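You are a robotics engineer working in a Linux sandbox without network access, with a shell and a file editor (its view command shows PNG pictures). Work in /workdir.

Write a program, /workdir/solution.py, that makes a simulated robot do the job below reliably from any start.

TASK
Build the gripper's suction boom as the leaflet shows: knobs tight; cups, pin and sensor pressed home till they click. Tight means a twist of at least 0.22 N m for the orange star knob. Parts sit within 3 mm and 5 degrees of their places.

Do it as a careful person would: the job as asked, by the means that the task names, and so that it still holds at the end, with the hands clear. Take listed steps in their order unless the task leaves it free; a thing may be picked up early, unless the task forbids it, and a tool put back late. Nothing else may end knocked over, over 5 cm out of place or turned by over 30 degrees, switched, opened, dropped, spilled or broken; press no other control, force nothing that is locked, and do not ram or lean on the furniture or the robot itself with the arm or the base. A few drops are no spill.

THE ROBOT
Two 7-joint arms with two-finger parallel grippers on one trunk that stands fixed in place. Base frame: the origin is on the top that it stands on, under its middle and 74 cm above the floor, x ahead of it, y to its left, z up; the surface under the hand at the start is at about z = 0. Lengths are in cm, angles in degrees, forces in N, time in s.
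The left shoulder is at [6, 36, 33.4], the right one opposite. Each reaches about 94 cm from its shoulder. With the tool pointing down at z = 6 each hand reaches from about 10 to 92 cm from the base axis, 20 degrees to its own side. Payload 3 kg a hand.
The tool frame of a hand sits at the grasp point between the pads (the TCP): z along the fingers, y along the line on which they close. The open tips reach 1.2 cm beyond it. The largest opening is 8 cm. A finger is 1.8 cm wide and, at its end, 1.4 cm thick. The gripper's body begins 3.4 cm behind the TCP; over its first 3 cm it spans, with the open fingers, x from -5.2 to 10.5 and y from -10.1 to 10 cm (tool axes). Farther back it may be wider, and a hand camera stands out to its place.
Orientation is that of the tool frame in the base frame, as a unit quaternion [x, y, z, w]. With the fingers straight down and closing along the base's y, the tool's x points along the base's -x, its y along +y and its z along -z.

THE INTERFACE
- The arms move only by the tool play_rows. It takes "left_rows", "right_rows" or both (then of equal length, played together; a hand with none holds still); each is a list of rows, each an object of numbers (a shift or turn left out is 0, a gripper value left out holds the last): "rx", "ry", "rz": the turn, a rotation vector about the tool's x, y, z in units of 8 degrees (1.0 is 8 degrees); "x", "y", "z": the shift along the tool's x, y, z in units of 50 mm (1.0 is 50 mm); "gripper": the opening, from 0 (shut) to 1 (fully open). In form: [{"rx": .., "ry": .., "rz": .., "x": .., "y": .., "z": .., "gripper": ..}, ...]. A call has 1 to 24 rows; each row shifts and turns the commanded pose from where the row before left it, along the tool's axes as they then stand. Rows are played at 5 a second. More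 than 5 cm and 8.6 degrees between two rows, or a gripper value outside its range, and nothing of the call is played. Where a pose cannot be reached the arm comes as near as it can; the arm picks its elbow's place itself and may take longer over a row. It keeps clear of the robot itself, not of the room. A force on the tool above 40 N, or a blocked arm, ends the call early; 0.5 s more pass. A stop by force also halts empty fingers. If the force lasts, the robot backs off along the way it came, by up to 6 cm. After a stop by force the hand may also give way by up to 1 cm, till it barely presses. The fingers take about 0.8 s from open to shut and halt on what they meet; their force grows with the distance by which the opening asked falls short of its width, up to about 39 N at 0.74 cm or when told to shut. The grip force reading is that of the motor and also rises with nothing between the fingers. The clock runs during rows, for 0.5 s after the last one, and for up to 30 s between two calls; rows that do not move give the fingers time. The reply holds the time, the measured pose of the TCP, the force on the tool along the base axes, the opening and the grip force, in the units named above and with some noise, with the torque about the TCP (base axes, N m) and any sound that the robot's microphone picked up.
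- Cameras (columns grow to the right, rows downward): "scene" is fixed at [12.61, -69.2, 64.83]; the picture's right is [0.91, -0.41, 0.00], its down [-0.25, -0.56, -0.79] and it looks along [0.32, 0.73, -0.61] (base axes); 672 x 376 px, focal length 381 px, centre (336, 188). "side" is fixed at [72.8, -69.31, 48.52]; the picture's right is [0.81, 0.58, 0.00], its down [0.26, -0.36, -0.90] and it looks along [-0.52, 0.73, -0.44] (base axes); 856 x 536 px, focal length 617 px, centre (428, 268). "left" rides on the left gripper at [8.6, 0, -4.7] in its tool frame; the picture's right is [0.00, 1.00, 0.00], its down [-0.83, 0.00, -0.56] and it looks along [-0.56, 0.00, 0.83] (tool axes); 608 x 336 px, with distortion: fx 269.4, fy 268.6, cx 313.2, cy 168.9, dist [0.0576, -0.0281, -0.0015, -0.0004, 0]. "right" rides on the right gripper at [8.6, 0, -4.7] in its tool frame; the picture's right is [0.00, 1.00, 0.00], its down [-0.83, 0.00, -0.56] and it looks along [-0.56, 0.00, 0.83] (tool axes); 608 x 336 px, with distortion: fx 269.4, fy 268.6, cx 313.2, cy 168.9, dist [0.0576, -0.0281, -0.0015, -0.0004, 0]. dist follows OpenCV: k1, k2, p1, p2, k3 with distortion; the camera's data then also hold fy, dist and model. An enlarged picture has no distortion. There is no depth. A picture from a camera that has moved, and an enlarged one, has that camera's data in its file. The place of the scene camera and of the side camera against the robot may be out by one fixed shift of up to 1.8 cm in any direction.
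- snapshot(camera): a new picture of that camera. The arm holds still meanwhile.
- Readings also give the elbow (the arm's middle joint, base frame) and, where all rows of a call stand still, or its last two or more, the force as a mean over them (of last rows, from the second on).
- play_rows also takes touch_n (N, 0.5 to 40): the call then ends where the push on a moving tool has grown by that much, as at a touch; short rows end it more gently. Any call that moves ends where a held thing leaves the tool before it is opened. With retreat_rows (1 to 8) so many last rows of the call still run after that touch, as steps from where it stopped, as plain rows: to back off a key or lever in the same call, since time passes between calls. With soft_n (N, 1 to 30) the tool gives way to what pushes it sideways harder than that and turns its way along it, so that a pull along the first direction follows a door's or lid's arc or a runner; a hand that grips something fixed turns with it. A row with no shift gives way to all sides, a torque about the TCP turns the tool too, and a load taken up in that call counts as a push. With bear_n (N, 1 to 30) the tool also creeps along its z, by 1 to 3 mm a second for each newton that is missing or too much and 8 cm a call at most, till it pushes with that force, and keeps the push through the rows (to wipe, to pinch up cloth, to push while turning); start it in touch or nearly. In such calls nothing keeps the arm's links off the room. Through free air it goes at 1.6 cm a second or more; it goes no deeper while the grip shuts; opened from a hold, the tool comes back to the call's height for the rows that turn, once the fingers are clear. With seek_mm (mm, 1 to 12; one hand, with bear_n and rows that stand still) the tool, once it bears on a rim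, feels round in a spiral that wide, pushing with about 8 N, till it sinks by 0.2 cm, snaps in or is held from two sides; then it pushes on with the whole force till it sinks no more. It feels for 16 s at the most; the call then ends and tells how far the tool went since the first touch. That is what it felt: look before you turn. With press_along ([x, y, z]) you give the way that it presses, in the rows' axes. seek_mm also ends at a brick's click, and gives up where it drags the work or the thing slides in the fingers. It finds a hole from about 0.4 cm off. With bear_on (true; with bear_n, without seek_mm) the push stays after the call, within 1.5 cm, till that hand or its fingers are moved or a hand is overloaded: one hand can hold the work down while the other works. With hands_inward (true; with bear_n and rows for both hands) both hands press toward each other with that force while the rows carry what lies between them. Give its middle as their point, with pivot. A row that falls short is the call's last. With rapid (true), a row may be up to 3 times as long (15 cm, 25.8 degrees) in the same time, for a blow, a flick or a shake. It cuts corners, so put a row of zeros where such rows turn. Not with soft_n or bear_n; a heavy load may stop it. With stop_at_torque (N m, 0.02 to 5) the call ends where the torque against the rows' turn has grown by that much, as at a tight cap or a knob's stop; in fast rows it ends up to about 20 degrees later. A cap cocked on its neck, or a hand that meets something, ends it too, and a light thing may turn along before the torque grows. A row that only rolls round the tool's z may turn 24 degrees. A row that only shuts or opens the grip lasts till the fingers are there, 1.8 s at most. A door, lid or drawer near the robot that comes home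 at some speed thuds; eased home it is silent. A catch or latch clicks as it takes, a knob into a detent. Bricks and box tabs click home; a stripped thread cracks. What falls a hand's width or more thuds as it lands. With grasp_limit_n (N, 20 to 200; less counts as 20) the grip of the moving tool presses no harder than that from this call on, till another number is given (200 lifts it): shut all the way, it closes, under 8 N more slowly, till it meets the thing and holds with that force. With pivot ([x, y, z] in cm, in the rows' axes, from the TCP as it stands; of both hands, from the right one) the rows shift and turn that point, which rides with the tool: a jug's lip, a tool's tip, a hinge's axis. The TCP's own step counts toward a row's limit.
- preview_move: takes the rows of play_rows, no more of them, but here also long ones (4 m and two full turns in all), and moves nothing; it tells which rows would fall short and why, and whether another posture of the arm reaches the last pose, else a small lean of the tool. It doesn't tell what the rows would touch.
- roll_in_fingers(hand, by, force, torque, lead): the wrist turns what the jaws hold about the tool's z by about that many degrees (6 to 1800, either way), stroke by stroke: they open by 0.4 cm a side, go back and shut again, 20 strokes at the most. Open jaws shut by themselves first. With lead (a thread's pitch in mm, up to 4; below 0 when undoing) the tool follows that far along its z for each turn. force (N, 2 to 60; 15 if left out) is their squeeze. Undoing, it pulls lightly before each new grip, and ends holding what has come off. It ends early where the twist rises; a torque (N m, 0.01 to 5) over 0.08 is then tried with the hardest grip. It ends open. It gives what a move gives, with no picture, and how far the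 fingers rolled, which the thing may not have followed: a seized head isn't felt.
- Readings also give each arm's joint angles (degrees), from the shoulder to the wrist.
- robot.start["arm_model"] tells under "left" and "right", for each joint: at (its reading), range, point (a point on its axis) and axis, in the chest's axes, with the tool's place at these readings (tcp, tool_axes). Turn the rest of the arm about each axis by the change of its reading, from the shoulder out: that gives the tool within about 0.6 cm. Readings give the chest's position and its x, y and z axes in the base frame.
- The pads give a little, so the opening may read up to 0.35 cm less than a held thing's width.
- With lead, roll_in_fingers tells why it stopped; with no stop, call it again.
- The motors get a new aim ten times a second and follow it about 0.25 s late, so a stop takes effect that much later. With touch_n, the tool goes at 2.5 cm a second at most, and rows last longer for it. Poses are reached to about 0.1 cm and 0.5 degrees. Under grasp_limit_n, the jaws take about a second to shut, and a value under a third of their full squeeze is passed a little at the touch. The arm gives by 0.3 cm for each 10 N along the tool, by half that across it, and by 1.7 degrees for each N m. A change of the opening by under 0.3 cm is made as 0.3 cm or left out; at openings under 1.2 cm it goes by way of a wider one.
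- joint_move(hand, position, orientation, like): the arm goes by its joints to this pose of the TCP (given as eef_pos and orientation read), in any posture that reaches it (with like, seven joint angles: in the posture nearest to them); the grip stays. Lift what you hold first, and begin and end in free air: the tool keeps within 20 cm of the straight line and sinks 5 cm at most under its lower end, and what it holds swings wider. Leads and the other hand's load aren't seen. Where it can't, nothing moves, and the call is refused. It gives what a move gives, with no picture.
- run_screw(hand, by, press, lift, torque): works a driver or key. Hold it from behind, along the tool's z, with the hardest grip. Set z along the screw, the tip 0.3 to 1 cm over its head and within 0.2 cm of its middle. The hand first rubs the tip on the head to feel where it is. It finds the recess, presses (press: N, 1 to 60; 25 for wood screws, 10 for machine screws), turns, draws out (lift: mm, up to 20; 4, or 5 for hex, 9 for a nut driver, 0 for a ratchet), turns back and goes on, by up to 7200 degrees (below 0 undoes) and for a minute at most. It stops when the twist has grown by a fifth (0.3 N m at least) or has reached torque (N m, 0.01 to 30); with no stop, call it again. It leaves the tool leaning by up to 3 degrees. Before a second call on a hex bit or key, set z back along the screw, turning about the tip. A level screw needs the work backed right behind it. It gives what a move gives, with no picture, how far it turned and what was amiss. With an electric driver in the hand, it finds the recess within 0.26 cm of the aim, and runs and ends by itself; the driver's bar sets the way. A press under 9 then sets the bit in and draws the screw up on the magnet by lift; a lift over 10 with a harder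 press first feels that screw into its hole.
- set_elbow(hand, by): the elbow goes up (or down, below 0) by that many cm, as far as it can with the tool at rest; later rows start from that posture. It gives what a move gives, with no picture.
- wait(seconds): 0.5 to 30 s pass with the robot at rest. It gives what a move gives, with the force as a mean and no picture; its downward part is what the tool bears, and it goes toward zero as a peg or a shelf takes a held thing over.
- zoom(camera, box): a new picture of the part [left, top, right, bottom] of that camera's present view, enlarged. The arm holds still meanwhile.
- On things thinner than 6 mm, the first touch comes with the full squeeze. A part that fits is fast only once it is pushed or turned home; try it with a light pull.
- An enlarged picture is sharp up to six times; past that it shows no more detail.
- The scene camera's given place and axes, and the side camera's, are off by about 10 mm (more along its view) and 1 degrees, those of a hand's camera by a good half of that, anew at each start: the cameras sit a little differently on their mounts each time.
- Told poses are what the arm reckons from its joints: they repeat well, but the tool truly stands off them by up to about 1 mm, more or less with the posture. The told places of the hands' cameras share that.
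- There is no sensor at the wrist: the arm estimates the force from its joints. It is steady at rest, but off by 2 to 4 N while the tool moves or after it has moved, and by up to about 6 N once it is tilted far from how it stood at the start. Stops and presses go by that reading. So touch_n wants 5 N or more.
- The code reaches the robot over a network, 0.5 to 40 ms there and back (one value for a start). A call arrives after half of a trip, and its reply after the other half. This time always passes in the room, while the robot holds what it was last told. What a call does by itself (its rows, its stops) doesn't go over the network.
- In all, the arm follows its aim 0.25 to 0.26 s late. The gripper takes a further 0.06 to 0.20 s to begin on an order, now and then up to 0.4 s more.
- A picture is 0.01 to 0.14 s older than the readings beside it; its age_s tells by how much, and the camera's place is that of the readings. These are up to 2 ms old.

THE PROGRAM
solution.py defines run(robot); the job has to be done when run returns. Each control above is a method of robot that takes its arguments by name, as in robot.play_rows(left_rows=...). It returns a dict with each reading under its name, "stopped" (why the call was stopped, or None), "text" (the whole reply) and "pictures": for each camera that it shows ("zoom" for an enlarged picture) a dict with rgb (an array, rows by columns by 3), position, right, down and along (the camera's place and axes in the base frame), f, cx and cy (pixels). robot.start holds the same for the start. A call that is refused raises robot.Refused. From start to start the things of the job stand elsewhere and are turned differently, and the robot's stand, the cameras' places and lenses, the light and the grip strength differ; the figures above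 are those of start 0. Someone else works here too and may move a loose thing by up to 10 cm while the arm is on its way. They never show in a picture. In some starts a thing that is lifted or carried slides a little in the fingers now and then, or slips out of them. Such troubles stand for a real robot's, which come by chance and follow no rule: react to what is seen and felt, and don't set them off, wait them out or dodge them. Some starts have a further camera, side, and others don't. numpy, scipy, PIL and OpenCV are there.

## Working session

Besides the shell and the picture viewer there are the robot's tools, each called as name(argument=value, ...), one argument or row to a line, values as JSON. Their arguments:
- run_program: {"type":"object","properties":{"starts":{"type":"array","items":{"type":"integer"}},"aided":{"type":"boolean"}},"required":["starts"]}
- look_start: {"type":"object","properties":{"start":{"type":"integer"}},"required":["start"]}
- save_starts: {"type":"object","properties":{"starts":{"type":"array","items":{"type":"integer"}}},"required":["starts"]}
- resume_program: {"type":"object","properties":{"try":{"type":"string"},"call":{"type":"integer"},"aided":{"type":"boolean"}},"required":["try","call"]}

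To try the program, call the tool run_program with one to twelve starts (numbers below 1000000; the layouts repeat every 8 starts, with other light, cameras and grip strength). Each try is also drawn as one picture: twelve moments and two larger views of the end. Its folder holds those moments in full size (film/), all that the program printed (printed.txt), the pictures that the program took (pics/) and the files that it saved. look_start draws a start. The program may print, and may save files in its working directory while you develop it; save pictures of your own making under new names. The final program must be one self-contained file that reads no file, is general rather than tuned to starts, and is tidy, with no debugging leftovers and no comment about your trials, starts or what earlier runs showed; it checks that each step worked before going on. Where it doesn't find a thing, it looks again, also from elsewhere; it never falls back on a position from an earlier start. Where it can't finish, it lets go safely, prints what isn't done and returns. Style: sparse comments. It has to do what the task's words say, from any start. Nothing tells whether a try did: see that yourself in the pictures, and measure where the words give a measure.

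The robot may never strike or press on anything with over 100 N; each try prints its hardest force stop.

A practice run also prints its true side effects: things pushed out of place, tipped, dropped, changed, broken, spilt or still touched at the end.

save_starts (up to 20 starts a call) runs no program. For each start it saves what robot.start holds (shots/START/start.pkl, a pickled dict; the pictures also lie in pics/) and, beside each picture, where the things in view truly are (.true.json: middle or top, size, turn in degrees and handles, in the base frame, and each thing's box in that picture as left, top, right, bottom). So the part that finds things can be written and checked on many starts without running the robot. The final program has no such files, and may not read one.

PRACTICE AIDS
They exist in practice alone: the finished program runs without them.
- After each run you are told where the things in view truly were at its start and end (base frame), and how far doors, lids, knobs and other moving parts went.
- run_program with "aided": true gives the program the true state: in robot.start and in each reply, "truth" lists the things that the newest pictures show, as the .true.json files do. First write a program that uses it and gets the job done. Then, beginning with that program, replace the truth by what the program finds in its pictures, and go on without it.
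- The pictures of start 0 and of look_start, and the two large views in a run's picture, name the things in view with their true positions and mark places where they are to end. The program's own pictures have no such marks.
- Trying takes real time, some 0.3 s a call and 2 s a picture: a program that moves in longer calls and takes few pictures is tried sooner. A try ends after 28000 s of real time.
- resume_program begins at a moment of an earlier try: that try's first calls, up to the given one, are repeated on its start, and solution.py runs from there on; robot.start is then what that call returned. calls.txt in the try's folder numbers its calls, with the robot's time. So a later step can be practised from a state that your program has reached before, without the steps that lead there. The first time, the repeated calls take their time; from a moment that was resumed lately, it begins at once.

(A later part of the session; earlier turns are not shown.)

```bash
cd /workdir; wc -l dev/p*.py dev/dbg.py; cat dev/build.sh; cat dev/p1_geom.py
```

```text
   329 dev/p1_geom.py
   284 dev/p2_vision.py
   182 dev/p3_motion.py
   257 dev/p4_world.py
   390 dev/p5_plan.py
   661 dev/p6_job.py
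    72 dev/dbg.py
  2175 total
cd /workdir; cat dev/p1_geom.py dev/p2_vision.py dev/p3_motion.py dev/p4_world.py dev/p5_plan.py dev/p6_job.py dev/dbg.py $1 > solution.py; python -m py_compile solution.py
"""Builds the suction boom: arms and block on the studs, then knobs, springs, cups, sensor and pin.

Lengths are in cm and angles in degrees. Poses are 4 x 4 matrices in the base frame.
"""
import heapq
import math
from collections import Counter, namedtuple
from contextlib import suppress
from functools import cached_property, lru_cache
from itertools import islice, product

import cv2
import numpy as np
from scipy.optimize import least_squares
from scipy.spatial import ConvexHull
from scipy.spatial.transform import Rotation


class Trouble(Exception):
    """A step did not work out."""


# ---------------------------------------------------------------- poses

def frame(x=0.0, y=0.0, z=0.0, yaw=0.0, pitch=0.0):
    a, b = math.radians(yaw), math.radians(pitch)
    ca, sa, cb, sb = math.cos(a), math.sin(a), math.cos(b), math.sin(b)
    return np.array([[ca * cb, -sa, ca * sb, x], [sa * cb, ca, sa * sb, y], [-sb, 0, cb, z], [0, 0, 0, 1.0]])


def pose_of(position, axes):
    pose = np.eye(4)
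    pose[:3, :3], pose[:3, 3] = axes, position
    return pose


def twist(delta):
    """The pose of a shift and a rotation vector."""
    return pose_of(delta[:3], Rotation.from_rotvec(delta[3:], degrees=True).as_matrix())


def inverse(pose):
    return pose_of(-pose[:3, :3].T @ pose[:3, 3], pose[:3, :3].T)


def carried(pose, points):
    return np.asarray(points, float) @ pose[:3, :3].T + pose[:3, 3]


def shifted(pose, x=0.0, y=0.0, z=0.0):
    return frame(x, y, z) @ pose


def turn_between(a, b):
    return Rotation.from_matrix(a[:3, :3].T @ b[:3, :3]).as_rotvec(degrees=True)


def gap(a, b):
    return float(np.linalg.norm(a[:3, 3] - b[:3, 3]))


def levelled(tool):
    """The upright frame at the tool whose y lies along the closing line."""
    return frame(*tool[:3, 3], math.degrees(math.atan2(-tool[0, 1], tool[1, 1])))


def lean(pose):
    """Angle between the pose's z axis and the vertical line."""
    return math.degrees(math.acos(min(1.0, abs(pose[2, 2]))))


def angle(a, b):
    return math.degrees(math.acos(np.clip(np.dot(a, b), -1, 1)))


def wrap(degrees):
    return (degrees + 180) % 360 - 180


DOWN = frame(pitch=180)
UP = np.array([0, 0, 1.0])


# ---------------------------------------------------------------- shapes

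# An upright prism with half sides hu and hv, grown by a radius that runs from r0 to r1.
Piece = namedtuple('Piece', 'u v z0 z1 hu hv r0 r1 lobes colour')


def box(u0, u1, v0, v1, z0, z1, colour=None):
    return Piece((u0 + u1) / 2, (v0 + v1) / 2, z0, z1, (u1 - u0) / 2, (v1 - v0) / 2, 0, 0, 0, colour)


def rod(r0, r1, z0, z1, colour=None, u=0, v=0, lobes=0):
    return Piece(u, v, z0, z1, 0, 0, r0, r1, lobes, colour)


def hole(radius, z, u=0, v=0):
    return rod(radius, radius, z, z, None, u, v)


def saddle(u0, u1, colour):
    return (box(u0, u1, -1.8, 1.8, 1.8, 3.0, colour), box(-2.8, -2.1, -1.8, 1.8, 0, 1.8, colour),
            box(2.1, 2.8, -1.8, 1.8, 0, 1.8, colour), hole(0.52, 3.0))


PITCH = 2.75
HOLES = [k * PITCH for k in range(-8, 9) if k % 4 != 2]
STUDS = [6 * PITCH, 2 * PITCH, -2 * PITCH, -6 * PITCH]
SHAPES = {
    'boom': (box(-2, 2, -23.5, 23.5, 3, 7, 'grey'), box(-2, 2, 23.5, 24.3, 3, 7, 'orange'),
             box(-3.4, 3.4, -24.5, -23.5, 1.6, 8.4, 'black'),
             *(box(-3, 3, v - 1.6, v + 1.6, 0, 5.3, 'blue') for v in (-21, 21)),
             *(box(-5, 5, v - 1.3, v + 1.3, 0, 0.8, 'blue') for v in (-21, 21)),
             *(rod(0.4, 0.4, 7, 9, v=v) for v in STUDS), *(hole(0.35, 7, v=v) for v in HOLES)),
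    'leaflet': (box(0, 0.4, -21, 21, 0, 30, 'grey'),),
    'rack': (box(-5, 5, -1.6, 1.6, 0, 1.6, 'grey'), box(-1.1, 1.1, -3.8, 3.8, 0, 0.4, 'grey')),
    'strip': (box(-1.5, 1.5, -5, 5, 0, 0.8),),
    'arm': (*saddle(-2.8, 6.55, 'black'), rod(0.6, 0.6, 3, 6.25, u=5), rod(0.38, 0.28, 6.25, 7.25, 'yellow', u=5),
            box(6.55, 7.33, -0.45, 0.45, 2.0, 2.8)),
    'block': (*saddle(-6.4, 6.4, 'red'), hole(0.6, 3.0, u=-5), hole(0.75, 3.0, u=5),
              box(-3.45, -2.35, -1.15, 1.15, 3.0, 3.0, 'grey'), box(2.35, 3.45, -1.4, 1.4, 3.0, 3.0, 'grey')),
    'knob': (rod(0.89, 0.89, 0.06, 1.18, 'orange'), rod(1.56, 1.56, 1.18, 2.35, 'orange', lobes=0.14), hole(0.4, 0.06)),
    'spring': (rod(1.0, 1.0, 0.04, 3.26, 'yellow'), hole(0.65, 0.04), hole(0.65, 3.26)),
    'cup': (rod(1.11, 1.11, 0.05, 1.5, 'steel'), rod(1.1, 2.08, 1.5, 2.1, 'blue'), rod(2.08, 2.08, 2.1, 2.31, 'blue'),
            rod(2.08, 1.42, 2.31, 2.75, 'blue'), rod(1.42, 1.42, 2.75, 2.94, 'blue'), rod(1.42, 2.5, 2.94, 4.06, 'blue')),
    'pin': (rod(0.5, 0.5, 0, 1.1), rod(1.0, 1.0, 1.1, 1.58), rod(0.7, 0.7, 1.58, 8.8), rod(0.7, 0.3, 8.8, 10.1)),
    # The flanks of the lying pin mirror the table, so it looks thinner than it is.
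    'lying pin': (rod(0.42, 0.42, 0, 1.1, 'steel'), rod(0.95, 0.95, 1.1, 1.58, 'steel'), rod(0.54, 0.54, 1.58, 8.6, 'steel'),
                  rod(0.54, 0.1, 8.6, 10.1, 'steel')),
    'sensor': (rod(0.63, 0.63, 0, 1.1), rod(1.08, 1.08, 1.1, 1.64), rod(0.9, 0.9, 1.64, 7.03, 'steel'),
               rod(0.85, 0.85, 7.03, 8.0, 'orange')),
    'base': (rod(10, 9, 0, 6), rod(8, 8, 6, 20), rod(8, 13, 20, 26), rod(13, 13, 26, 42)),
    'pole': (rod(6, 6, 0, 70),),
    'fence': (box(-40, 45, 0, 0.1, 0, 90),),
}


FINGER = (box(-0.9, 0.9, 0, 1.4, -1.0, 1.2), box(-1.0, 1.0, 0.8, 2.1, -1.9, -1.0), box(-1.05, 1.05, 1.0, 2.6, -3.4, -1.9))
BODY = (box(-1.6, 1.6, -10.2, 10.2, -5, -3.4), box(-2.1, 2.1, -10.4, 10.4, -7.5, -5),
        box(-3.2, 3.2, -10.4, 10.4, -10.5, -7.5), box(-5.9, -3.6, -1.6, 1.6, -9, -4.5),
        box(7, 11.2, -2.2, 2.2, -8.6, -4.5), box(9, 10.7, -2.2, 2.2, -4.5, -3.5),
        box(2, 7.3, -1, 1, -10, -6.5), rod(5.5, 5.5, -26, -10.5))
WRIST_HOUSING = (rod(7, 11, -6, -2), rod(11, 11, -2, 5))


def radius_at(piece, z, u, v):
    share = np.clip((z - piece.z0) / max(piece.z1 - piece.z0, 1e-6), 0, 1)
    radius = piece.r0 + (piece.r1 - piece.r0) * share
    return radius + piece.lobes * np.cos(6 * np.arctan2(v, u)) if piece.lobes else radius


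def outside(a, b):
    return np.hypot(np.maximum(a, 0), np.maximum(b, 0)) + np.minimum(np.maximum(a, b), 0)


def piece_distance(piece, points):
    u, v, z = points[..., 0] - piece.u, points[..., 1] - piece.v, points[..., 2]
    flat = outside(np.abs(u) - piece.hu, np.abs(v) - piece.hv) - radius_at(piece, z, u, v)
    return outside(flat, np.maximum(piece.z0 - z, z - piece.z1))


def rim(piece, z, spacing):
    """Points round the piece at height z, and the outline's direction at each."""
    if piece.hu:
        corners = np.array([[1, 1], [-1, 1], [-1, -1], [1, -1], [1, 1]]) * (piece.hu, piece.hv)
        flat, along = [], []
        for a, b in zip(corners, corners[1:]):
            count = math.ceil(np.linalg.norm(b - a) / spacing)
            flat.append(a + np.outer(np.arange(count) + 0.5, b - a) / count)
            along.append(np.tile(b - a, (count, 1)))
        flat, along = np.vstack(flat), np.vstack(along)
    else:
        angles = np.linspace(0, 2 * np.pi, max(8, math.ceil(7 * max(piece.r0, piece.r1) / spacing)), endpoint=False)
        flat = np.c_[np.cos(angles), np.sin(angles)]
        flat = flat * np.reshape(radius_at(piece, z, *flat.T), (-1, 1))
        along = np.roll(flat, -1, 0) - np.roll(flat, 1, 0)
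    level = np.zeros(len(flat))
    return np.c_[flat + (piece.u, piece.v), level + z], np.c_[along, level]


@lru_cache(None)
def skin(piece, spacing):
    """Points all over the piece's surface."""
    reach = max(piece.r0, piece.r1)
    us, vs, zs = (np.linspace(-half, half, math.ceil(2 * half / spacing) + 1)
                  for half in (piece.hu + reach, piece.hv + reach, (piece.z1 - piece.z0) / 2))
    face = np.stack(np.meshgrid(us + piece.u, vs + piece.v, (piece.z0, piece.z1)), -1).reshape(-1, 3)
    walls = [rim(piece, z + (piece.z0 + piece.z1) / 2, spacing)[0] for z in zs]
    return np.vstack([face[piece_distance(piece, face) < 1e-6], *walls])


@lru_cache(None)
def surface(pieces, spacing):
    return np.vstack([skin(piece, spacing) for piece in pieces])


@lru_cache(None)
def bounds(pieces):
    points = surface(pieces, 1.0)
    return points.min(0) - 0.1, points.max(0) + 0.1


def solid_distance(pieces, points):
    return np.min([piece_distance(piece, points) for piece in pieces if piece.z1 > piece.z0], 0)


class Thing:
    def __init__(self, kind, pose, pieces=None, marks=None):
        self.kind, self.pose, self.marks = kind, pose, marks
        self.pieces = pieces or SHAPES[kind]

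    def at(self, pose):
        return Thing(self.kind, pose, self.pieces, self.marks)

    def moved(self, motion):
        return self.at(motion @ self.pose)

    def points(self, spacing=0.6):
        return carried(self.pose, surface(self.pieces, spacing))

    def middle(self):
        return carried(self.pose, surface(self.pieces, 0.6).mean(0))


# How a part can come to lie: its turn about u and about v, and how many turns of the wrist would stand it up again.
RESTS = {'arm': ((0, 0, 0), (90, 0, 1), (-90, 0, 1)), 'block': ((0, 0, 0), (90, 0, 1), (-90, 0, 1), (180, 0, 2)),
         'knob': ((0, 0, 0), (58, 0, 1), (90, 0, 2), (180, 0, 3)), 'spring': ((0, 0, 0), (0, 90, 1)),
         'cup': ((0, 0, 0), (0, 66, 1), (0, 180, 2)), 'pin': ((0, 92.5, 1),), 'sensor': ((0, 92.1, 1),)}


def grounded(thing):
    """The thing shifted so that it lies on the table with its middle over the origin."""
    return thing.at(shifted(thing.pose, *-thing.middle()[:2], -thing.points(0.3)[:, 2].min()))


@lru_cache(None)
def rests(kind):
    return [grounded(Thing(kind, twist((0, 0, 0, u, v, 0)), SHAPES.get('lying ' + kind))) for u, v, _ in RESTS[kind]]


def upright(thing):
    return thing.pose[2, 2] > 0.999


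def heading_of(pose):
    """The direction in which a part points: that of its axis where it lies, else that of its u."""
    x, y = pose[:2, 2 if lean(pose) > 33 else 0]
    return math.degrees(math.atan2(y, x))


def nearest_rest(thing):
    """The angle by which the thing is off its nearest way of lying, that one's turns to stand, and the thing lying so."""
    up = thing.pose[2, :3] * (1, 1, np.sign(thing.pose[2, 2]) if thing.kind == 'spring' else 1)

    def off(rest):
        rest_up = rest.pose[2, :3]
        return angle(up, rest_up) if thing.kind in ('arm', 'block') else abs(angle(up, UP) - angle(rest_up, UP))

    rest, (_, _, turns) = min(zip(rests(thing.kind), RESTS[thing.kind]), key=lambda pair: off(pair[0]))
    return off(rest), turns, rest.moved(frame(*thing.middle()[:2], 0, heading_of(thing.pose) - heading_of(rest.pose)))


def fingers(tool, opening):
    return [Thing('finger', tool @ frame(yaw=yaw) @ frame(0, opening / 2), FINGER) for yaw in (0, 180)]


def distance(things, points, cap=3.0):
    """Signed distance from each point to the nearest of the things, up to cap."""
    flat = points.reshape(-1, 3)
    result = np.full(len(flat), cap)
    for thing in things:
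        low, high = bounds(thing.pieces)
        local = carried(inverse(thing.pose), flat)
        near = np.flatnonzero(((local > low - cap) & (local < high + cap)).all(1))
        if len(near):
            result[near] = np.minimum(result[near], solid_distance(thing.pieces, local[near]))
    return result.reshape(points.shape[:-1])


def extent(things):
    return max(np.ptp(bounds(thing.pieces), axis=0).max() for thing in things)


FAR = 2.5


@lru_cache(None)
def field(pieces):
    """A grid of distances round the pieces: its corner, step and values, and the corners of the pieces' hull."""
    low, high = bounds(pieces)
    step = float(np.prod(high - low + 2 * FAR) / 1.5e6) ** (1 / 3)
    axes = [np.arange(a - FAR, b + FAR + step, step, dtype=np.float32) for a, b in zip(low, high)]
    values = np.minimum(solid_distance(pieces, np.stack(np.meshgrid(*axes, indexing='ij'), -1)), FAR)
    points = surface(pieces, 1.5)
    return low - FAR, step, values, points[ConvexHull(points).vertices]


class Obstacles:
    """Points on the things that a hand and its load have to keep clear of."""

    def __init__(self, things):
        self.things = things
        cloud = np.vstack([thing.points(0.5 if extent([thing]) < 25 or thing.kind == 'boom' else 1.2) for thing in things])
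        self.cloud = np.ascontiguousarray(cloud[np.argsort(cloud[:, 1])].T, np.float32)

    def spare(self, pieces, poses, table=FAR):
        """The least distance between the pieces at any of the poses and the things, or the table if it is that near."""
        corner, step, values, hull = field(pieces)
        poses = np.asarray(poses, np.float32)
        hull = (hull @ poses[:, :3, :3].transpose(0, 2, 1) + poses[:, None, :3, 3]).reshape(-1, 3)
        low, high = hull.min(0) - FAR, hull.max(0) + FAR
        near = self.cloud[:, slice(*np.searchsorted(self.cloud[1], (low[1], high[1])))]
        near = near[:, (near[0] > low[0]) & (near[0] < high[0]) & (near[2] > low[2]) & (near[2] < high[2])]
        local = poses[:, :3, :3].transpose(0, 2, 1) @ (near - poses[:, :3, 3:])
        cells = ((local - np.float32(corner[:, None])) / np.float32(step) + 0.5).astype(np.int32)
        cells = np.ravel_multi_index(cells.transpose(1, 0, 2), values.shape, mode='clip')
        return float(values.take(cells).min(initial=low[2] + FAR if low[2] + FAR < table else FAR))

    def beside(self, part, poses):
        """The least distance between the things and a part that moves on the table."""
        return self.spare(part.pieces, poses, -1)

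    def room(self, poses, opening):
        """The least distance that the hand has to spare at these poses, less a margin."""
        poses = np.asarray(poses)
        tips = np.vstack([poses @ finger.pose for finger in fingers(np.eye(4), opening)])
        least = self.spare(FINGER, tips, 0.2) - 0.15
        return least if least < 0 else min(least, self.spare(BODY, poses) - 0.45)
```

```bash
cd /workdir; cat dev/p3_motion.py
```

```text
# ---------------------------------------------------------------- one arm

FULL_OPENING, SHUT = 8.0, 0.3
CAMERA_TILT = 34.0
WRIST, WRIST_OFFSET = 20.7, 8.8
SHOULDER_BULGE = (0, -4, 0)


def axes_of(data):
    u, _, v = np.linalg.svd(np.c_[data['right'], data['down'], data['along']])
    return u @ v


def between(a, b, step, swing=8.0):
    """Poses on the straight way from a to b, without a."""
    turn = turn_between(a, b)
    count = max(1, math.ceil(gap(a, b) / step - 1e-6), math.ceil(np.linalg.norm(turn) / swing - 1e-6))
    return [pose_of(a[:3, 3] + share * (b[:3, 3] - a[:3, 3]), (a @ twist(np.r_[0, 0, 0, share * turn]))[:3, :3])
            for share in np.arange(1, count + 1) / count]


def through(poses, step, swing=8.0):
    return [pose for a, b in zip(poses, poses[1:]) for pose in between(a, b, step, swing)]


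class Hand:
    def __init__(self, robot, side):
        self.robot, self.side = robot, side
        self.outward = 1 if side == 'left' else -1
        self.reply = robot.start
        shoulders = {name: np.add(robot.start['chest position'], robot.start['arm_model'][name]['point'][0])
                     for name in ('left', 'right')}
        self.shoulder = shoulders.pop(side).tolist()
        self.neighbour = (shoulders.popitem()[1] + SHOULDER_BULGE).tolist()
        self.lens = robot.start['pictures'][side]
        self.told_mount = inverse(self.pose) @ pose_of(self.lens['position'], axes_of(self.lens))
        self.mount = self.told_mount
        self.aim = self.pose
        self.load = self.origin = self.look = self.held_width = None
        self.sounds = []

    def reading(self, name):
        return self.reply[f'{self.side}_{name}']

    @property
    def pose(self):
        return pose_of(self.reading('eef_pos'), Rotation.from_quat(self.reading('orientation')).as_matrix())

    @property
    def opening(self):
        return self.reading('opening')

    def rows(self, poses):
        """Rows to the poses, in the steps of 0.01 cm and 0.01 degrees that the robot takes, and the pose where they end."""
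        rows, end = [], self.aim
        for pose in poses:
            step = np.r_[carried(inverse(end), pose[:3, 3]), turn_between(end, pose)].round(2)
            rows.append(dict(zip(('x', 'y', 'z', 'rx', 'ry', 'rz'), (step / (5, 5, 5, 8, 8, 8)).tolist())))
            end = end @ twist(step)
        return rows, end

    def play(self, poses, opening=None, rest=1, **options):
        """Plays the poses as rows and tells whether they ran to their end."""
        poses = [*poses, *[poses[-1]] * rest]
        for first in range(0, len(poses), 24):
            rows, end = self.rows(poses[first:first + 24])
            if opening is not None and first == 0:
                rows[0]['gripper'] = min(1.0, opening / FULL_OPENING)
            self.reply = self.robot.play_rows(**{self.side + '_rows': rows}, **options)
            self.sounds += self.reply.get('heard', '').replace(',', ' ').split()
            pose = self.pose
            if self.reply['stopped'] or 'out of reach' in self.reply['text']:
                self.aim = pose
                return False
            self.aim = end
        return True

    def go(self, poses, step=3.0, **options):
        """Moves through free air, and corrects the reckoning of the commanded pose by the measured one."""
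        if not self.play(through([self.aim, *poses], step), **options):
            raise Trouble(f"the {self.side} hand was stopped: {self.reply['stopped'] or 'out of reach'}")
        error = np.r_[carried(inverse(self.aim), self.pose[:3, 3]), turn_between(self.aim, self.pose)]
        self.aim = self.aim @ twist(0.3 * error)

    def feel(self, pose, step, force=6.0):
        """Moves toward the pose and tells whether the hand met something."""
        return not self.play(between(self.aim, pose, step), rest=0, touch_n=force)

    def grip(self, opening, **options):
        self.play([self.aim], opening, rest=2, **options)

    def holds(self):
        return self.opening > max(SHUT, self.held_width - 0.9)

    def raise_elbow(self, slack=10):
        """Brings the elbow back over the arm when it has swung out sideways."""
        ahead = (carried(self.pose, (0, 0, -WRIST)) - self.shoulder)[:2]
        x, y, _ = np.subtract(self.reading('elbow'), self.shoulder)
        if abs(x * ahead[1] - y * ahead[0]) > slack * np.linalg.norm(ahead):
            self.reply = self.robot.set_elbow(hand=self.side, by=25)

    def reaches(self, poses):
        picks = np.unique(np.linspace(0, len(poses) - 1, 24).round().astype(int))
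        try:
            reply = self.robot.preview_move(**{self.side + '_rows': self.rows([poses[k] for k in picks])[0]})
        except self.robot.Refused:
            return False
        return 'fall short' not in reply['text']

    def bearing(self, pose):
        """The pose's heading from the shoulder, and the tool's roll against that heading."""
        (xx, yx, _, x), (xy, yy, _, y) = pose[:2].tolist()
        heading = math.degrees(math.atan2(y - self.shoulder[1], x - self.shoulder[0]))
        middle = -45 * self.outward
        return heading, middle + wrap(math.degrees(math.atan2(-xy - yx, yy - xx)) - heading - middle)

    def polar(self, pose):
        """Radius, heading and height about the shoulder, and the tool's roll and lean against that heading."""
        heading, roll = self.bearing(pose)
        up = frame(yaw=-heading)[:3, :3] @ -pose[:3, 2]
        swing = np.array([-up[1], up[0]]) * math.degrees(math.acos(np.clip(up[2], -1, 1))) / (math.hypot(*up[:2]) + 1e-12)
        return np.array([math.dist(pose[:2, 3], self.shoulder[:2]), heading, pose[2, 3], roll, *swing])

    def from_polar(self, radius, heading, z, roll=0.0, swing_x=0.0, swing_y=0.0):
        return frame(*self.shoulder[:2], z, heading) @ twist([radius, 0, 0, swing_x, swing_y, 0]) @ frame(yaw=roll) @ DOWN

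    def arc(self, a, b):
        """Poses from a to b that keep off the shoulder and inside the range of the last joint."""
        start, end = self.polar(a), self.polar(b)
        change = np.abs(end - start)
        count = math.ceil(max(gap(a, b) / 5, (change[1] + change[3] + change[4:].sum()) / 15, 1))
        return [self.from_polar(*(start + (end - start) * k / count)) for k in range(1, count)] + [b]

    def wrist(self, pose):
        (dx, x), (dy, y), (dz, z) = pose[:3, 2:].tolist()
        heading = math.atan2(y - self.shoulder[1], x - self.shoulder[0])
        cos, sin = math.cos(heading), math.sin(heading)
        outward = dx * cos + dy * sin
        offset = WRIST_OFFSET / (math.hypot(dz, outward) + 1e-9)
        return x - WRIST * dx + offset * dz * cos, y - WRIST * dy + offset * dz * sin, z - WRIST * dz - offset * outward

    def room(self, around, poses, opening):
        """The least distance that the hand and its wrist have to spare at these poses."""
        least = around.room(poses, opening)
        leaning = [frame(*self.wrist(pose)) for pose in poses if lean(pose) > 20] if least > 0 else []
        return min(least, around.spare(WRIST_HOUSING, leaning) - 0.5) if leaning else least

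    def strain(self, pose):
        """How awkward the pose is for the arm; infinite where it is out of the question."""
        heading, roll = self.bearing(pose)
        wrist = self.wrist(pose)
        span = math.dist(wrist, self.shoulder)
        roll = abs(roll + 45 * self.outward)
        apart = math.dist(wrist, self.neighbour)
        if not 16.5 < span < 71 or roll > 160 or abs(heading) > 110 or apart < 18.5:
            return math.inf
        return (max(0, 23 - span) * 0.6 + max(0, span - 58) * 0.15 + max(0, roll - 115) * 0.06 + roll * 0.002
                + max(0, -heading * self.outward - 70) * 0.1 + max(0, 23 - apart) * 0.8 + max(0, 15 - wrist[2]) * 0.5)

    def picture(self, things=None, border=1.0):
        """A picture of the things, enlarged, or of the whole view."""
        size = np.array(self.lens['rgb'].shape[1::-1], float)
        middle, half = size / 2, size / 2
        if things:
            local = carried(inverse(self.pose @ self.mount), np.vstack([thing.points(1.0) for thing in things]))
            depth = np.maximum(local[:, 2:], 3.0)
            pixels = local[:, :2] / depth * self.lens['f'] + (self.lens['cx'], self.lens['cy'])
            pad = border * self.lens['f'] / np.median(depth)
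            low, high = np.clip([pixels.min(0) - pad, pixels.max(0) + pad], 0, size)
            half = size / 2 * np.clip(((high - low) / size).max(), 0.2, 1)
            middle = np.clip((low + high) / 2, half, size - half)
        reply = self.robot.zoom(camera=self.side, box=np.r_[middle - half, middle + half].round().astype(int).tolist())
        data = reply['pictures']['zoom']
        tool = pose_of(self.reading('eef_pos'), axes_of(data) @ self.told_mount[:3, :3].T)
        return Picture(data, self, tool, self.opening)

    def viewing(self, point, span, yaw, tilt=-CAMERA_TILT):
        """The tool pose from which the camera looks at the point."""
        pose = frame(yaw=yaw, pitch=-tilt) @ DOWN
        return shifted(pose, *(np.asarray(point) - carried(pose @ self.mount, (0, 0, span))))
```

```bash
cd /workdir; cat dev/p4_world.py
```

```text
# ---------------------------------------------------------------- what is where

COLOURS = {'block': 'red', 'cup': 'blue', 'knob': 'orange', 'spring': 'yellow', 'arm': 'black', 'sensor': 'steel', 'pin': 'steel'}
COUNTS = {'arm': 3, 'block': 1, 'knob': 4, 'spring': 3, 'cup': 3, 'sensor': 1, 'pin': 1}
SYMMETRY = {'arm': 360, 'block': 360, 'knob': 60}
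RODS = ('sensor', 'pin')
LONG = ('arm', 'block', *RODS)
NEAREST_FENCE, FENCE_FROM_BOOM = 55, 64


def on_table(shift, turn):
    return shift, shift, 0, 0, 0, turn


def move(things, motion):
    for thing in things:
        thing.pose = motion @ thing.pose


def best_views(pictures, thing, count=3):
    """The pictures that show most of the thing, those from straight above first."""
    def worth(picture):
        eye = picture.camera[:3, 3] - thing.middle()
        return picture.shows(thing.points(2.5), []).mean() * (eye[2] / np.linalg.norm(eye)) ** 2

    return sorted(pictures, key=worth, reverse=True)[:count] if len(pictures) > count else pictures


def best_fit(guesses, pictures, others, spread, finalists=2):
    """Fits each group of things in guesses, and gives the group that matches best with its fit."""
    pictures = best_views(pictures, guesses[0][0])

    def run(groups, **effort):
        results = [(group, fit(group, pictures, others, spread, **effort)) for group in groups]
        for group, result in results:
            move(group, result.motion)
        return sorted(results, key=lambda item: -item[1].edge - 0.4 * item[1].colour)

    if len(guesses) > finalists:
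        guesses = [group for group, _ in run(guesses, rounds=5, tries=120)[:finalists]]
    return run(guesses)[0]


def convincing(kind, result, strictness=1.0):
    least = {'pin': 0.11, 'sensor': 0.15, 'arm': 0.15, 'spring': 0.17}.get(kind, 0.22)
    return result.edge > least * strictness and result.colour > 0.45 and result.length > 2


def yaw_spread(thing, turn):
    return turn if thing.kind in SYMMETRY or lean(thing.pose) > 3 else 0


def both_ways(things):
    middle = frame(*things[0].middle())
    return [things, [thing.at(middle @ frame(yaw=180) @ inverse(middle) @ thing.pose) for thing in things]]


def variants(thing):
    """The thing, and the turns of it that look much the same."""
    symmetry = SYMMETRY.get(thing.kind) if upright(thing) else None
    if symmetry == 360:
        return both_ways([thing.at(thing.pose)])
    return [[thing.at(thing.pose @ frame(yaw=yaw))] for yaw in ((0, symmetry / 2) if symmetry else (0,))]


def calibrate(hand, pictures, boom):
    """Finds how the hand's camera truly sits, and the boom's pose, from the holes in the boom's top; tells how many fit."""
    holes = np.array([(0, v, 7.0) for v in HOLES])
    spots = [dark_spots(p, 0.7 * p.f / (p.camera[2, 3] - 7) * abs(p.camera[2, 2])) for p in pictures]
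    start, mount = boom.pose, hand.told_mount
    slack = np.array([1, 1, 1.5, 1, 1, 1, 5, 5, 5])

    def place(x):
        hand.mount, boom.pose = mount @ twist(x[:6]), start @ frame(x[6], x[7], 0, x[8])

    def misses(x, pairs):
        place(x)
        errors = [(p.project(carried(boom.pose, holes[k])) - at).ravel() * (p.camera[2, 3] - 7) / p.f
                  for p, (k, at) in zip(pictures, pairs)]
        return np.concatenate([*errors, 0.05 * x / slack])

    def settle(x):
        for tolerance in (1.2, 0.6, 0.25):
            place(x)
            pairs = []
            for picture, found in zip(pictures, spots):
                apart = np.linalg.norm(picture.on_level(found, 7)[:, None] - carried(boom.pose, holes), axis=2)
                near = apart.min(1) < tolerance
                pairs.append((apart.argmin(1)[near], found[near]))
            x = least_squares(misses, x, args=(pairs,), loss='soft_l1', f_scale=0.04).x
        matched = (np.hypot(*misses(x, pairs)[:-9].reshape(-1, 2).T) < 0.08).sum()
        return matched - ((x / slack) ** 2).sum(), x

    starts = [np.insert(np.zeros(7), k, shift) for k in (0, 6) for shift in product((0, -1.1, 1.1), repeat=2)]
    matched, x = max(map(settle, starts), key=lambda result: result[0])
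    place(x)
    return matched


class World:
    def __init__(self, hands):
        self.fixed = [Thing('base', frame(*hand.shoulder[:2])) for hand in hands] + [Thing('pole', frame())]
        self.fence = Thing('fence', frame(30, max(NEAREST_FENCE, hands[0].pose[1, 3] + 14)))
        self.loose, self.fitted, self.homes, self.phantoms = [], [], [], []
        self.boom = self.leaflet = self.rack = None

    def things(self, *left_out):
        return [thing for thing in self.fixed + self.fitted + self.loose if thing not in left_out]

    def around(self, *left_out):
        return Obstacles([*self.things(*left_out), *self.phantoms, self.fence])

    def find_boom(self, pictures):
        def capped(boom):
            """How well the ends' colours bear out this way round."""
            return sum(sample(picture.colour(colour), picture.project(points)[None]).mean() for picture in pictures
                       for colour, points in Template(picture, [boom], self.fixed).colours if colour in ('orange', 'black'))

        for _, pose in sightings(Thing('boom', frame()), 'grey', pictures, self.fixed, range(-90, 90, 2), 0.35)[:3]:
            found = [best_fit([group], pictures, self.fixed, on_table(1.2, 1.5)) for group in both_ways([Thing('boom', pose)])]
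            (boom,), result = max(found, key=lambda item: capped(*item[0]))
            log('boom', xyy(boom.pose), result[1:], [capped(*f[0]) for f in found])
            if result.edge > 0.12 and result.colour > 0.55:
                self.boom = boom
                self.fixed.append(boom)
                self.fence.pose = frame(30, boom.pose[1, 3] + FENCE_FROM_BOOM)
                return

    def find_leaflet(self, pictures):
        sheet = np.mgrid[0:1, -19:20:38 / 7, 1.5:29:3].reshape(3, -1).T
        border = np.array([*((0, v, z) for v in (-23, 23) for z in range(1, 30, 3)), *((-2, v, -1) for v in range(-20, 21, 2))])
        poses = np.array([frame(x, y, 0.3, yaw, 30) for x, y, yaw in product(range(35, 71), range(-40, 51, 3), range(-40, 41, 4))])
        greys = [np.where(picture.silhouette([*picture.fingers, *self.fixed], 1), np.nan, picture.colour('grey')) for picture in pictures]

        def share(points):
            points = points @ poses[:, :3, :3].transpose(0, 2, 1) + poses[:, None, :3, 3]
            values = np.hstack([sample(grey, picture.project(points), np.nan) for picture, grey in zip(pictures, greys)])
            return np.nansum(values, 1) / (np.isfinite(values).sum(1) + 20)

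        scores, guesses = share(sheet) - share(border), []
        for pose in poses[np.argsort(-scores)[:100]]:
            if len(guesses) < 4 and all(gap(pose, other.pose) > 3 for other, in guesses):
                guesses.append([Thing('leaflet', pose)])
        if scores.max() > 0.4:
            (leaflet,), result = best_fit(guesses, pictures, self.fixed, on_table(1.2, 3))
            log('leaflet', xyy(leaflet.pose), result[1:], scores.max())
            if result.edge > 0.25 and result.colour > 0.55:
                self.leaflet = leaflet
                self.fixed.append(leaflet)

    def find_rack(self, pictures):
        for _, pose in sightings(Thing('sensor', frame(z=0.5)), 'orange', pictures, self.things(), [0], 0.1)[:3]:
            guesses = []
            for yaw in range(0, 360, 45):
                rack = shifted(pose, z=-0.5) @ frame(yaw=yaw) @ frame(-3)
                guesses.append([Thing('sensor', pose), Thing('pin', rack @ frame(-3, 0, 0.5)), Thing('rack', rack)])
            (sensor, pin, rack), result = best_fit(guesses, pictures, self.things(), on_table(0.8, 15))
            log('rack', xyy(rack.pose), result[1:])
            if result.edge > 0.12 and result.colour > 0.55:
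                self.rack = rack
                self.fixed.append(rack)
                self.loose += [sensor, pin]
                self.homes += [thing.at(shifted(home.pose)) for thing in (sensor, pin) for home in (sensor, pin)]
                return

    def in_bounds(self, thing):
        u, v, _ = carried(inverse(self.boom.pose), thing.middle())
        return abs(u) < 48 and abs(v) < 66

    def missing(self):
        """The kind of each part that is not accounted for."""
        return list((Counter(COUNTS) - Counter(thing.kind for thing in self.loose + self.fitted)).elements())

    def forget_gone(self, picture):
        """Drops the loose things that are not where the picture should show them, and tells whether there were any."""
        known = list(self.loose)
        for thing in known:
            template = Template(picture, [thing], self.things(thing))
            whole = sum(map(len, paint(thing.pieces, template.grain).values()))
            if thing.kind not in RODS and template.count > 0.5 * whole and template.match(np.eye(4)[None], 1)[1][0] < 0.4:
                log('GONE', thing.kind, xyy(thing.pose))
                self.loose.remove(thing)
        return self.loose != known

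    def find_standing(self, pictures):
        """Finds the parts that stand upright on the table or on their strip."""
        for kind in ('block', 'cup', 'knob', 'spring', 'arm'):
            symmetry = SYMMETRY.get(kind, 0)
            rest = Thing(kind, frame(z=0.8 * (kind == 'cup')))
            yaws = range(0, 360, 10) if symmetry == 360 else [0]
            for score, pose in sightings(rest, COLOURS[kind], pictures, self.things(), yaws, 0.25)[:10]:
                guess = Thing(kind, pose)
                if distance(self.things(), guess.middle()) < 0.3 or not self.in_bounds(guess):
                    continue
                guesses = variants(guess)
                (thing,), result = best_fit(guesses, pictures, self.things(), on_table(0.9, 12 * bool(symmetry)))
                sound = distance(self.things(), thing.points()).min() > -0.7
                log(kind, xyy(thing.pose), round(score, 2), np.round(result[1:], 2), sound)
                if result.edge > 0.25 and result.colour > 0.45 and sound:
                    self.loose.append(thing)

    def is_new(self, thing):
        return self.in_bounds(thing) and all(math.dist(thing.middle(), other.middle()) > 1.6
                                             for other in self.loose + self.fitted if other.kind == thing.kind)

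    def leads(self, kind, pictures):
        """Where the pictures suggest that a missing part is, on the table, on the boom or in a seat; best first."""
        colour = COLOURS[kind]
        alike = {'steel', 'grey', 'black'} if colour in ('steel', 'black') else {colour}
        high = [Thing('', thing.pose, pieces) for thing in self.things()
                if (pieces := tuple(piece for piece in thing.pieces
                                    if piece.colour in alike or thing.pose[2, 3] + piece.z1 > 8.4))]
        patches = []
        for level, known in ((0, self.things()), (7, high)):
            for rest in rests(kind):
                yaws = range(0, 360, 12) if kind in LONG or lean(rest.pose) > 3 else [0]
                patches += [(score - level / 70, rest.at(pose))
                            for score, pose in sightings(rest.moved(frame(z=level)), colour, pictures, known, yaws, 0.12)[:12]
                            if not level or distance([self.boom, *self.fitted], rest.at(pose).middle(), 4.0) < 3]
        guesses = []
        for _, guess in sorted(patches, key=lambda patch: -patch[0]):
            rivals = sum(math.dist(guess.middle(), other.middle()) < 3 for other in guesses)
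            if rivals < len(RESTS[kind]) and self.is_new(guess):
                guesses.append(guess)
        guesses = guesses[:12] + [place.at(place.pose) for place in self.homes + self.phantoms if place.kind == kind and self.is_new(place)]
        results = []
        for guess in guesses:
            result = fit([guess], best_views(pictures, guess), self.things(), on_table(0.5, yaw_spread(guess, 10)), rounds=6, tries=150)
            if convincing(kind, result, 0.5) and self.is_new(guess.moved(result.motion)):
                results.append((result.edge + 0.4 * result.colour * bool(paint(guess.pieces, 1.0)), guess.moved(result.motion)))
        log('LEADS', kind, [(round(s, 2), g.middle().round(1).tolist(), round(lean(g.pose))) for s, g in sorted(results, key=lambda r: -r[0])[:6]])
        return [guess for _, guess in sorted(results, key=lambda result: -result[0])]

    def recognise(self, lead, pictures):
        """The part as close pictures show it near the lead, however it lies, and the fit."""
        kind, others = lead.kind, self.things(lead)
        x, y, z = lead.middle()
        heights = np.arange(z + 0.4, 0, -0.2).round(1)
        under = distance(others, np.c_[heights * 0 + x, heights * 0 + y, heights]) < 0
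        guesses = [lead.moved(frame(z=lift)) for lift in ((0, 0.7) if upright(lead) and z > 5 else (0,))]
        for level, rest in product({0, heights[under].max(initial=0)}, rests(kind)):
            turns = (0, 180) if kind in LONG else range(0, 360, 45) if lean(rest.pose) > 3 else (0, 30)[:1 + (kind == 'knob')]
            x0, y0 = lead.pose[:2, 0 if kind in SYMMETRY else 2]
            yaw = math.degrees(math.atan2(y0, x0))
            guesses += [rest.moved(frame(x, y, level, yaw + turn)) for turn in turns]
        spread = on_table(0.6, 8 if kind in LONG else 18)
        (found,), result = best_fit([[guess] for guess in guesses], pictures, others, spread, 4)
        if kind != 'pin' and not convincing(kind, result, 1.4):
            tipped = [[found.moved(frame(*found.middle()) @ twist(np.r_[0, 0, 0.3, turn]) @ frame(*-found.middle()))]
                      for turn in np.vstack([np.eye(3), -np.eye(3)]) * 18]
            (askew,), free = best_fit(tipped, pictures, others, (0.4, 0.4, 0.4, 14, 14, 14))
            log('ASKEW', xyy(askew.pose), np.round(free[1:], 2))
            if free.edge > 1.5 * result.edge and askew.points()[:, 2].min() > -0.2:
                found, result = askew, free
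        log('RECOGNISE', kind, found.middle(), xyy(found.pose)[3:], np.round(result[1:], 2))
        return found, result
```

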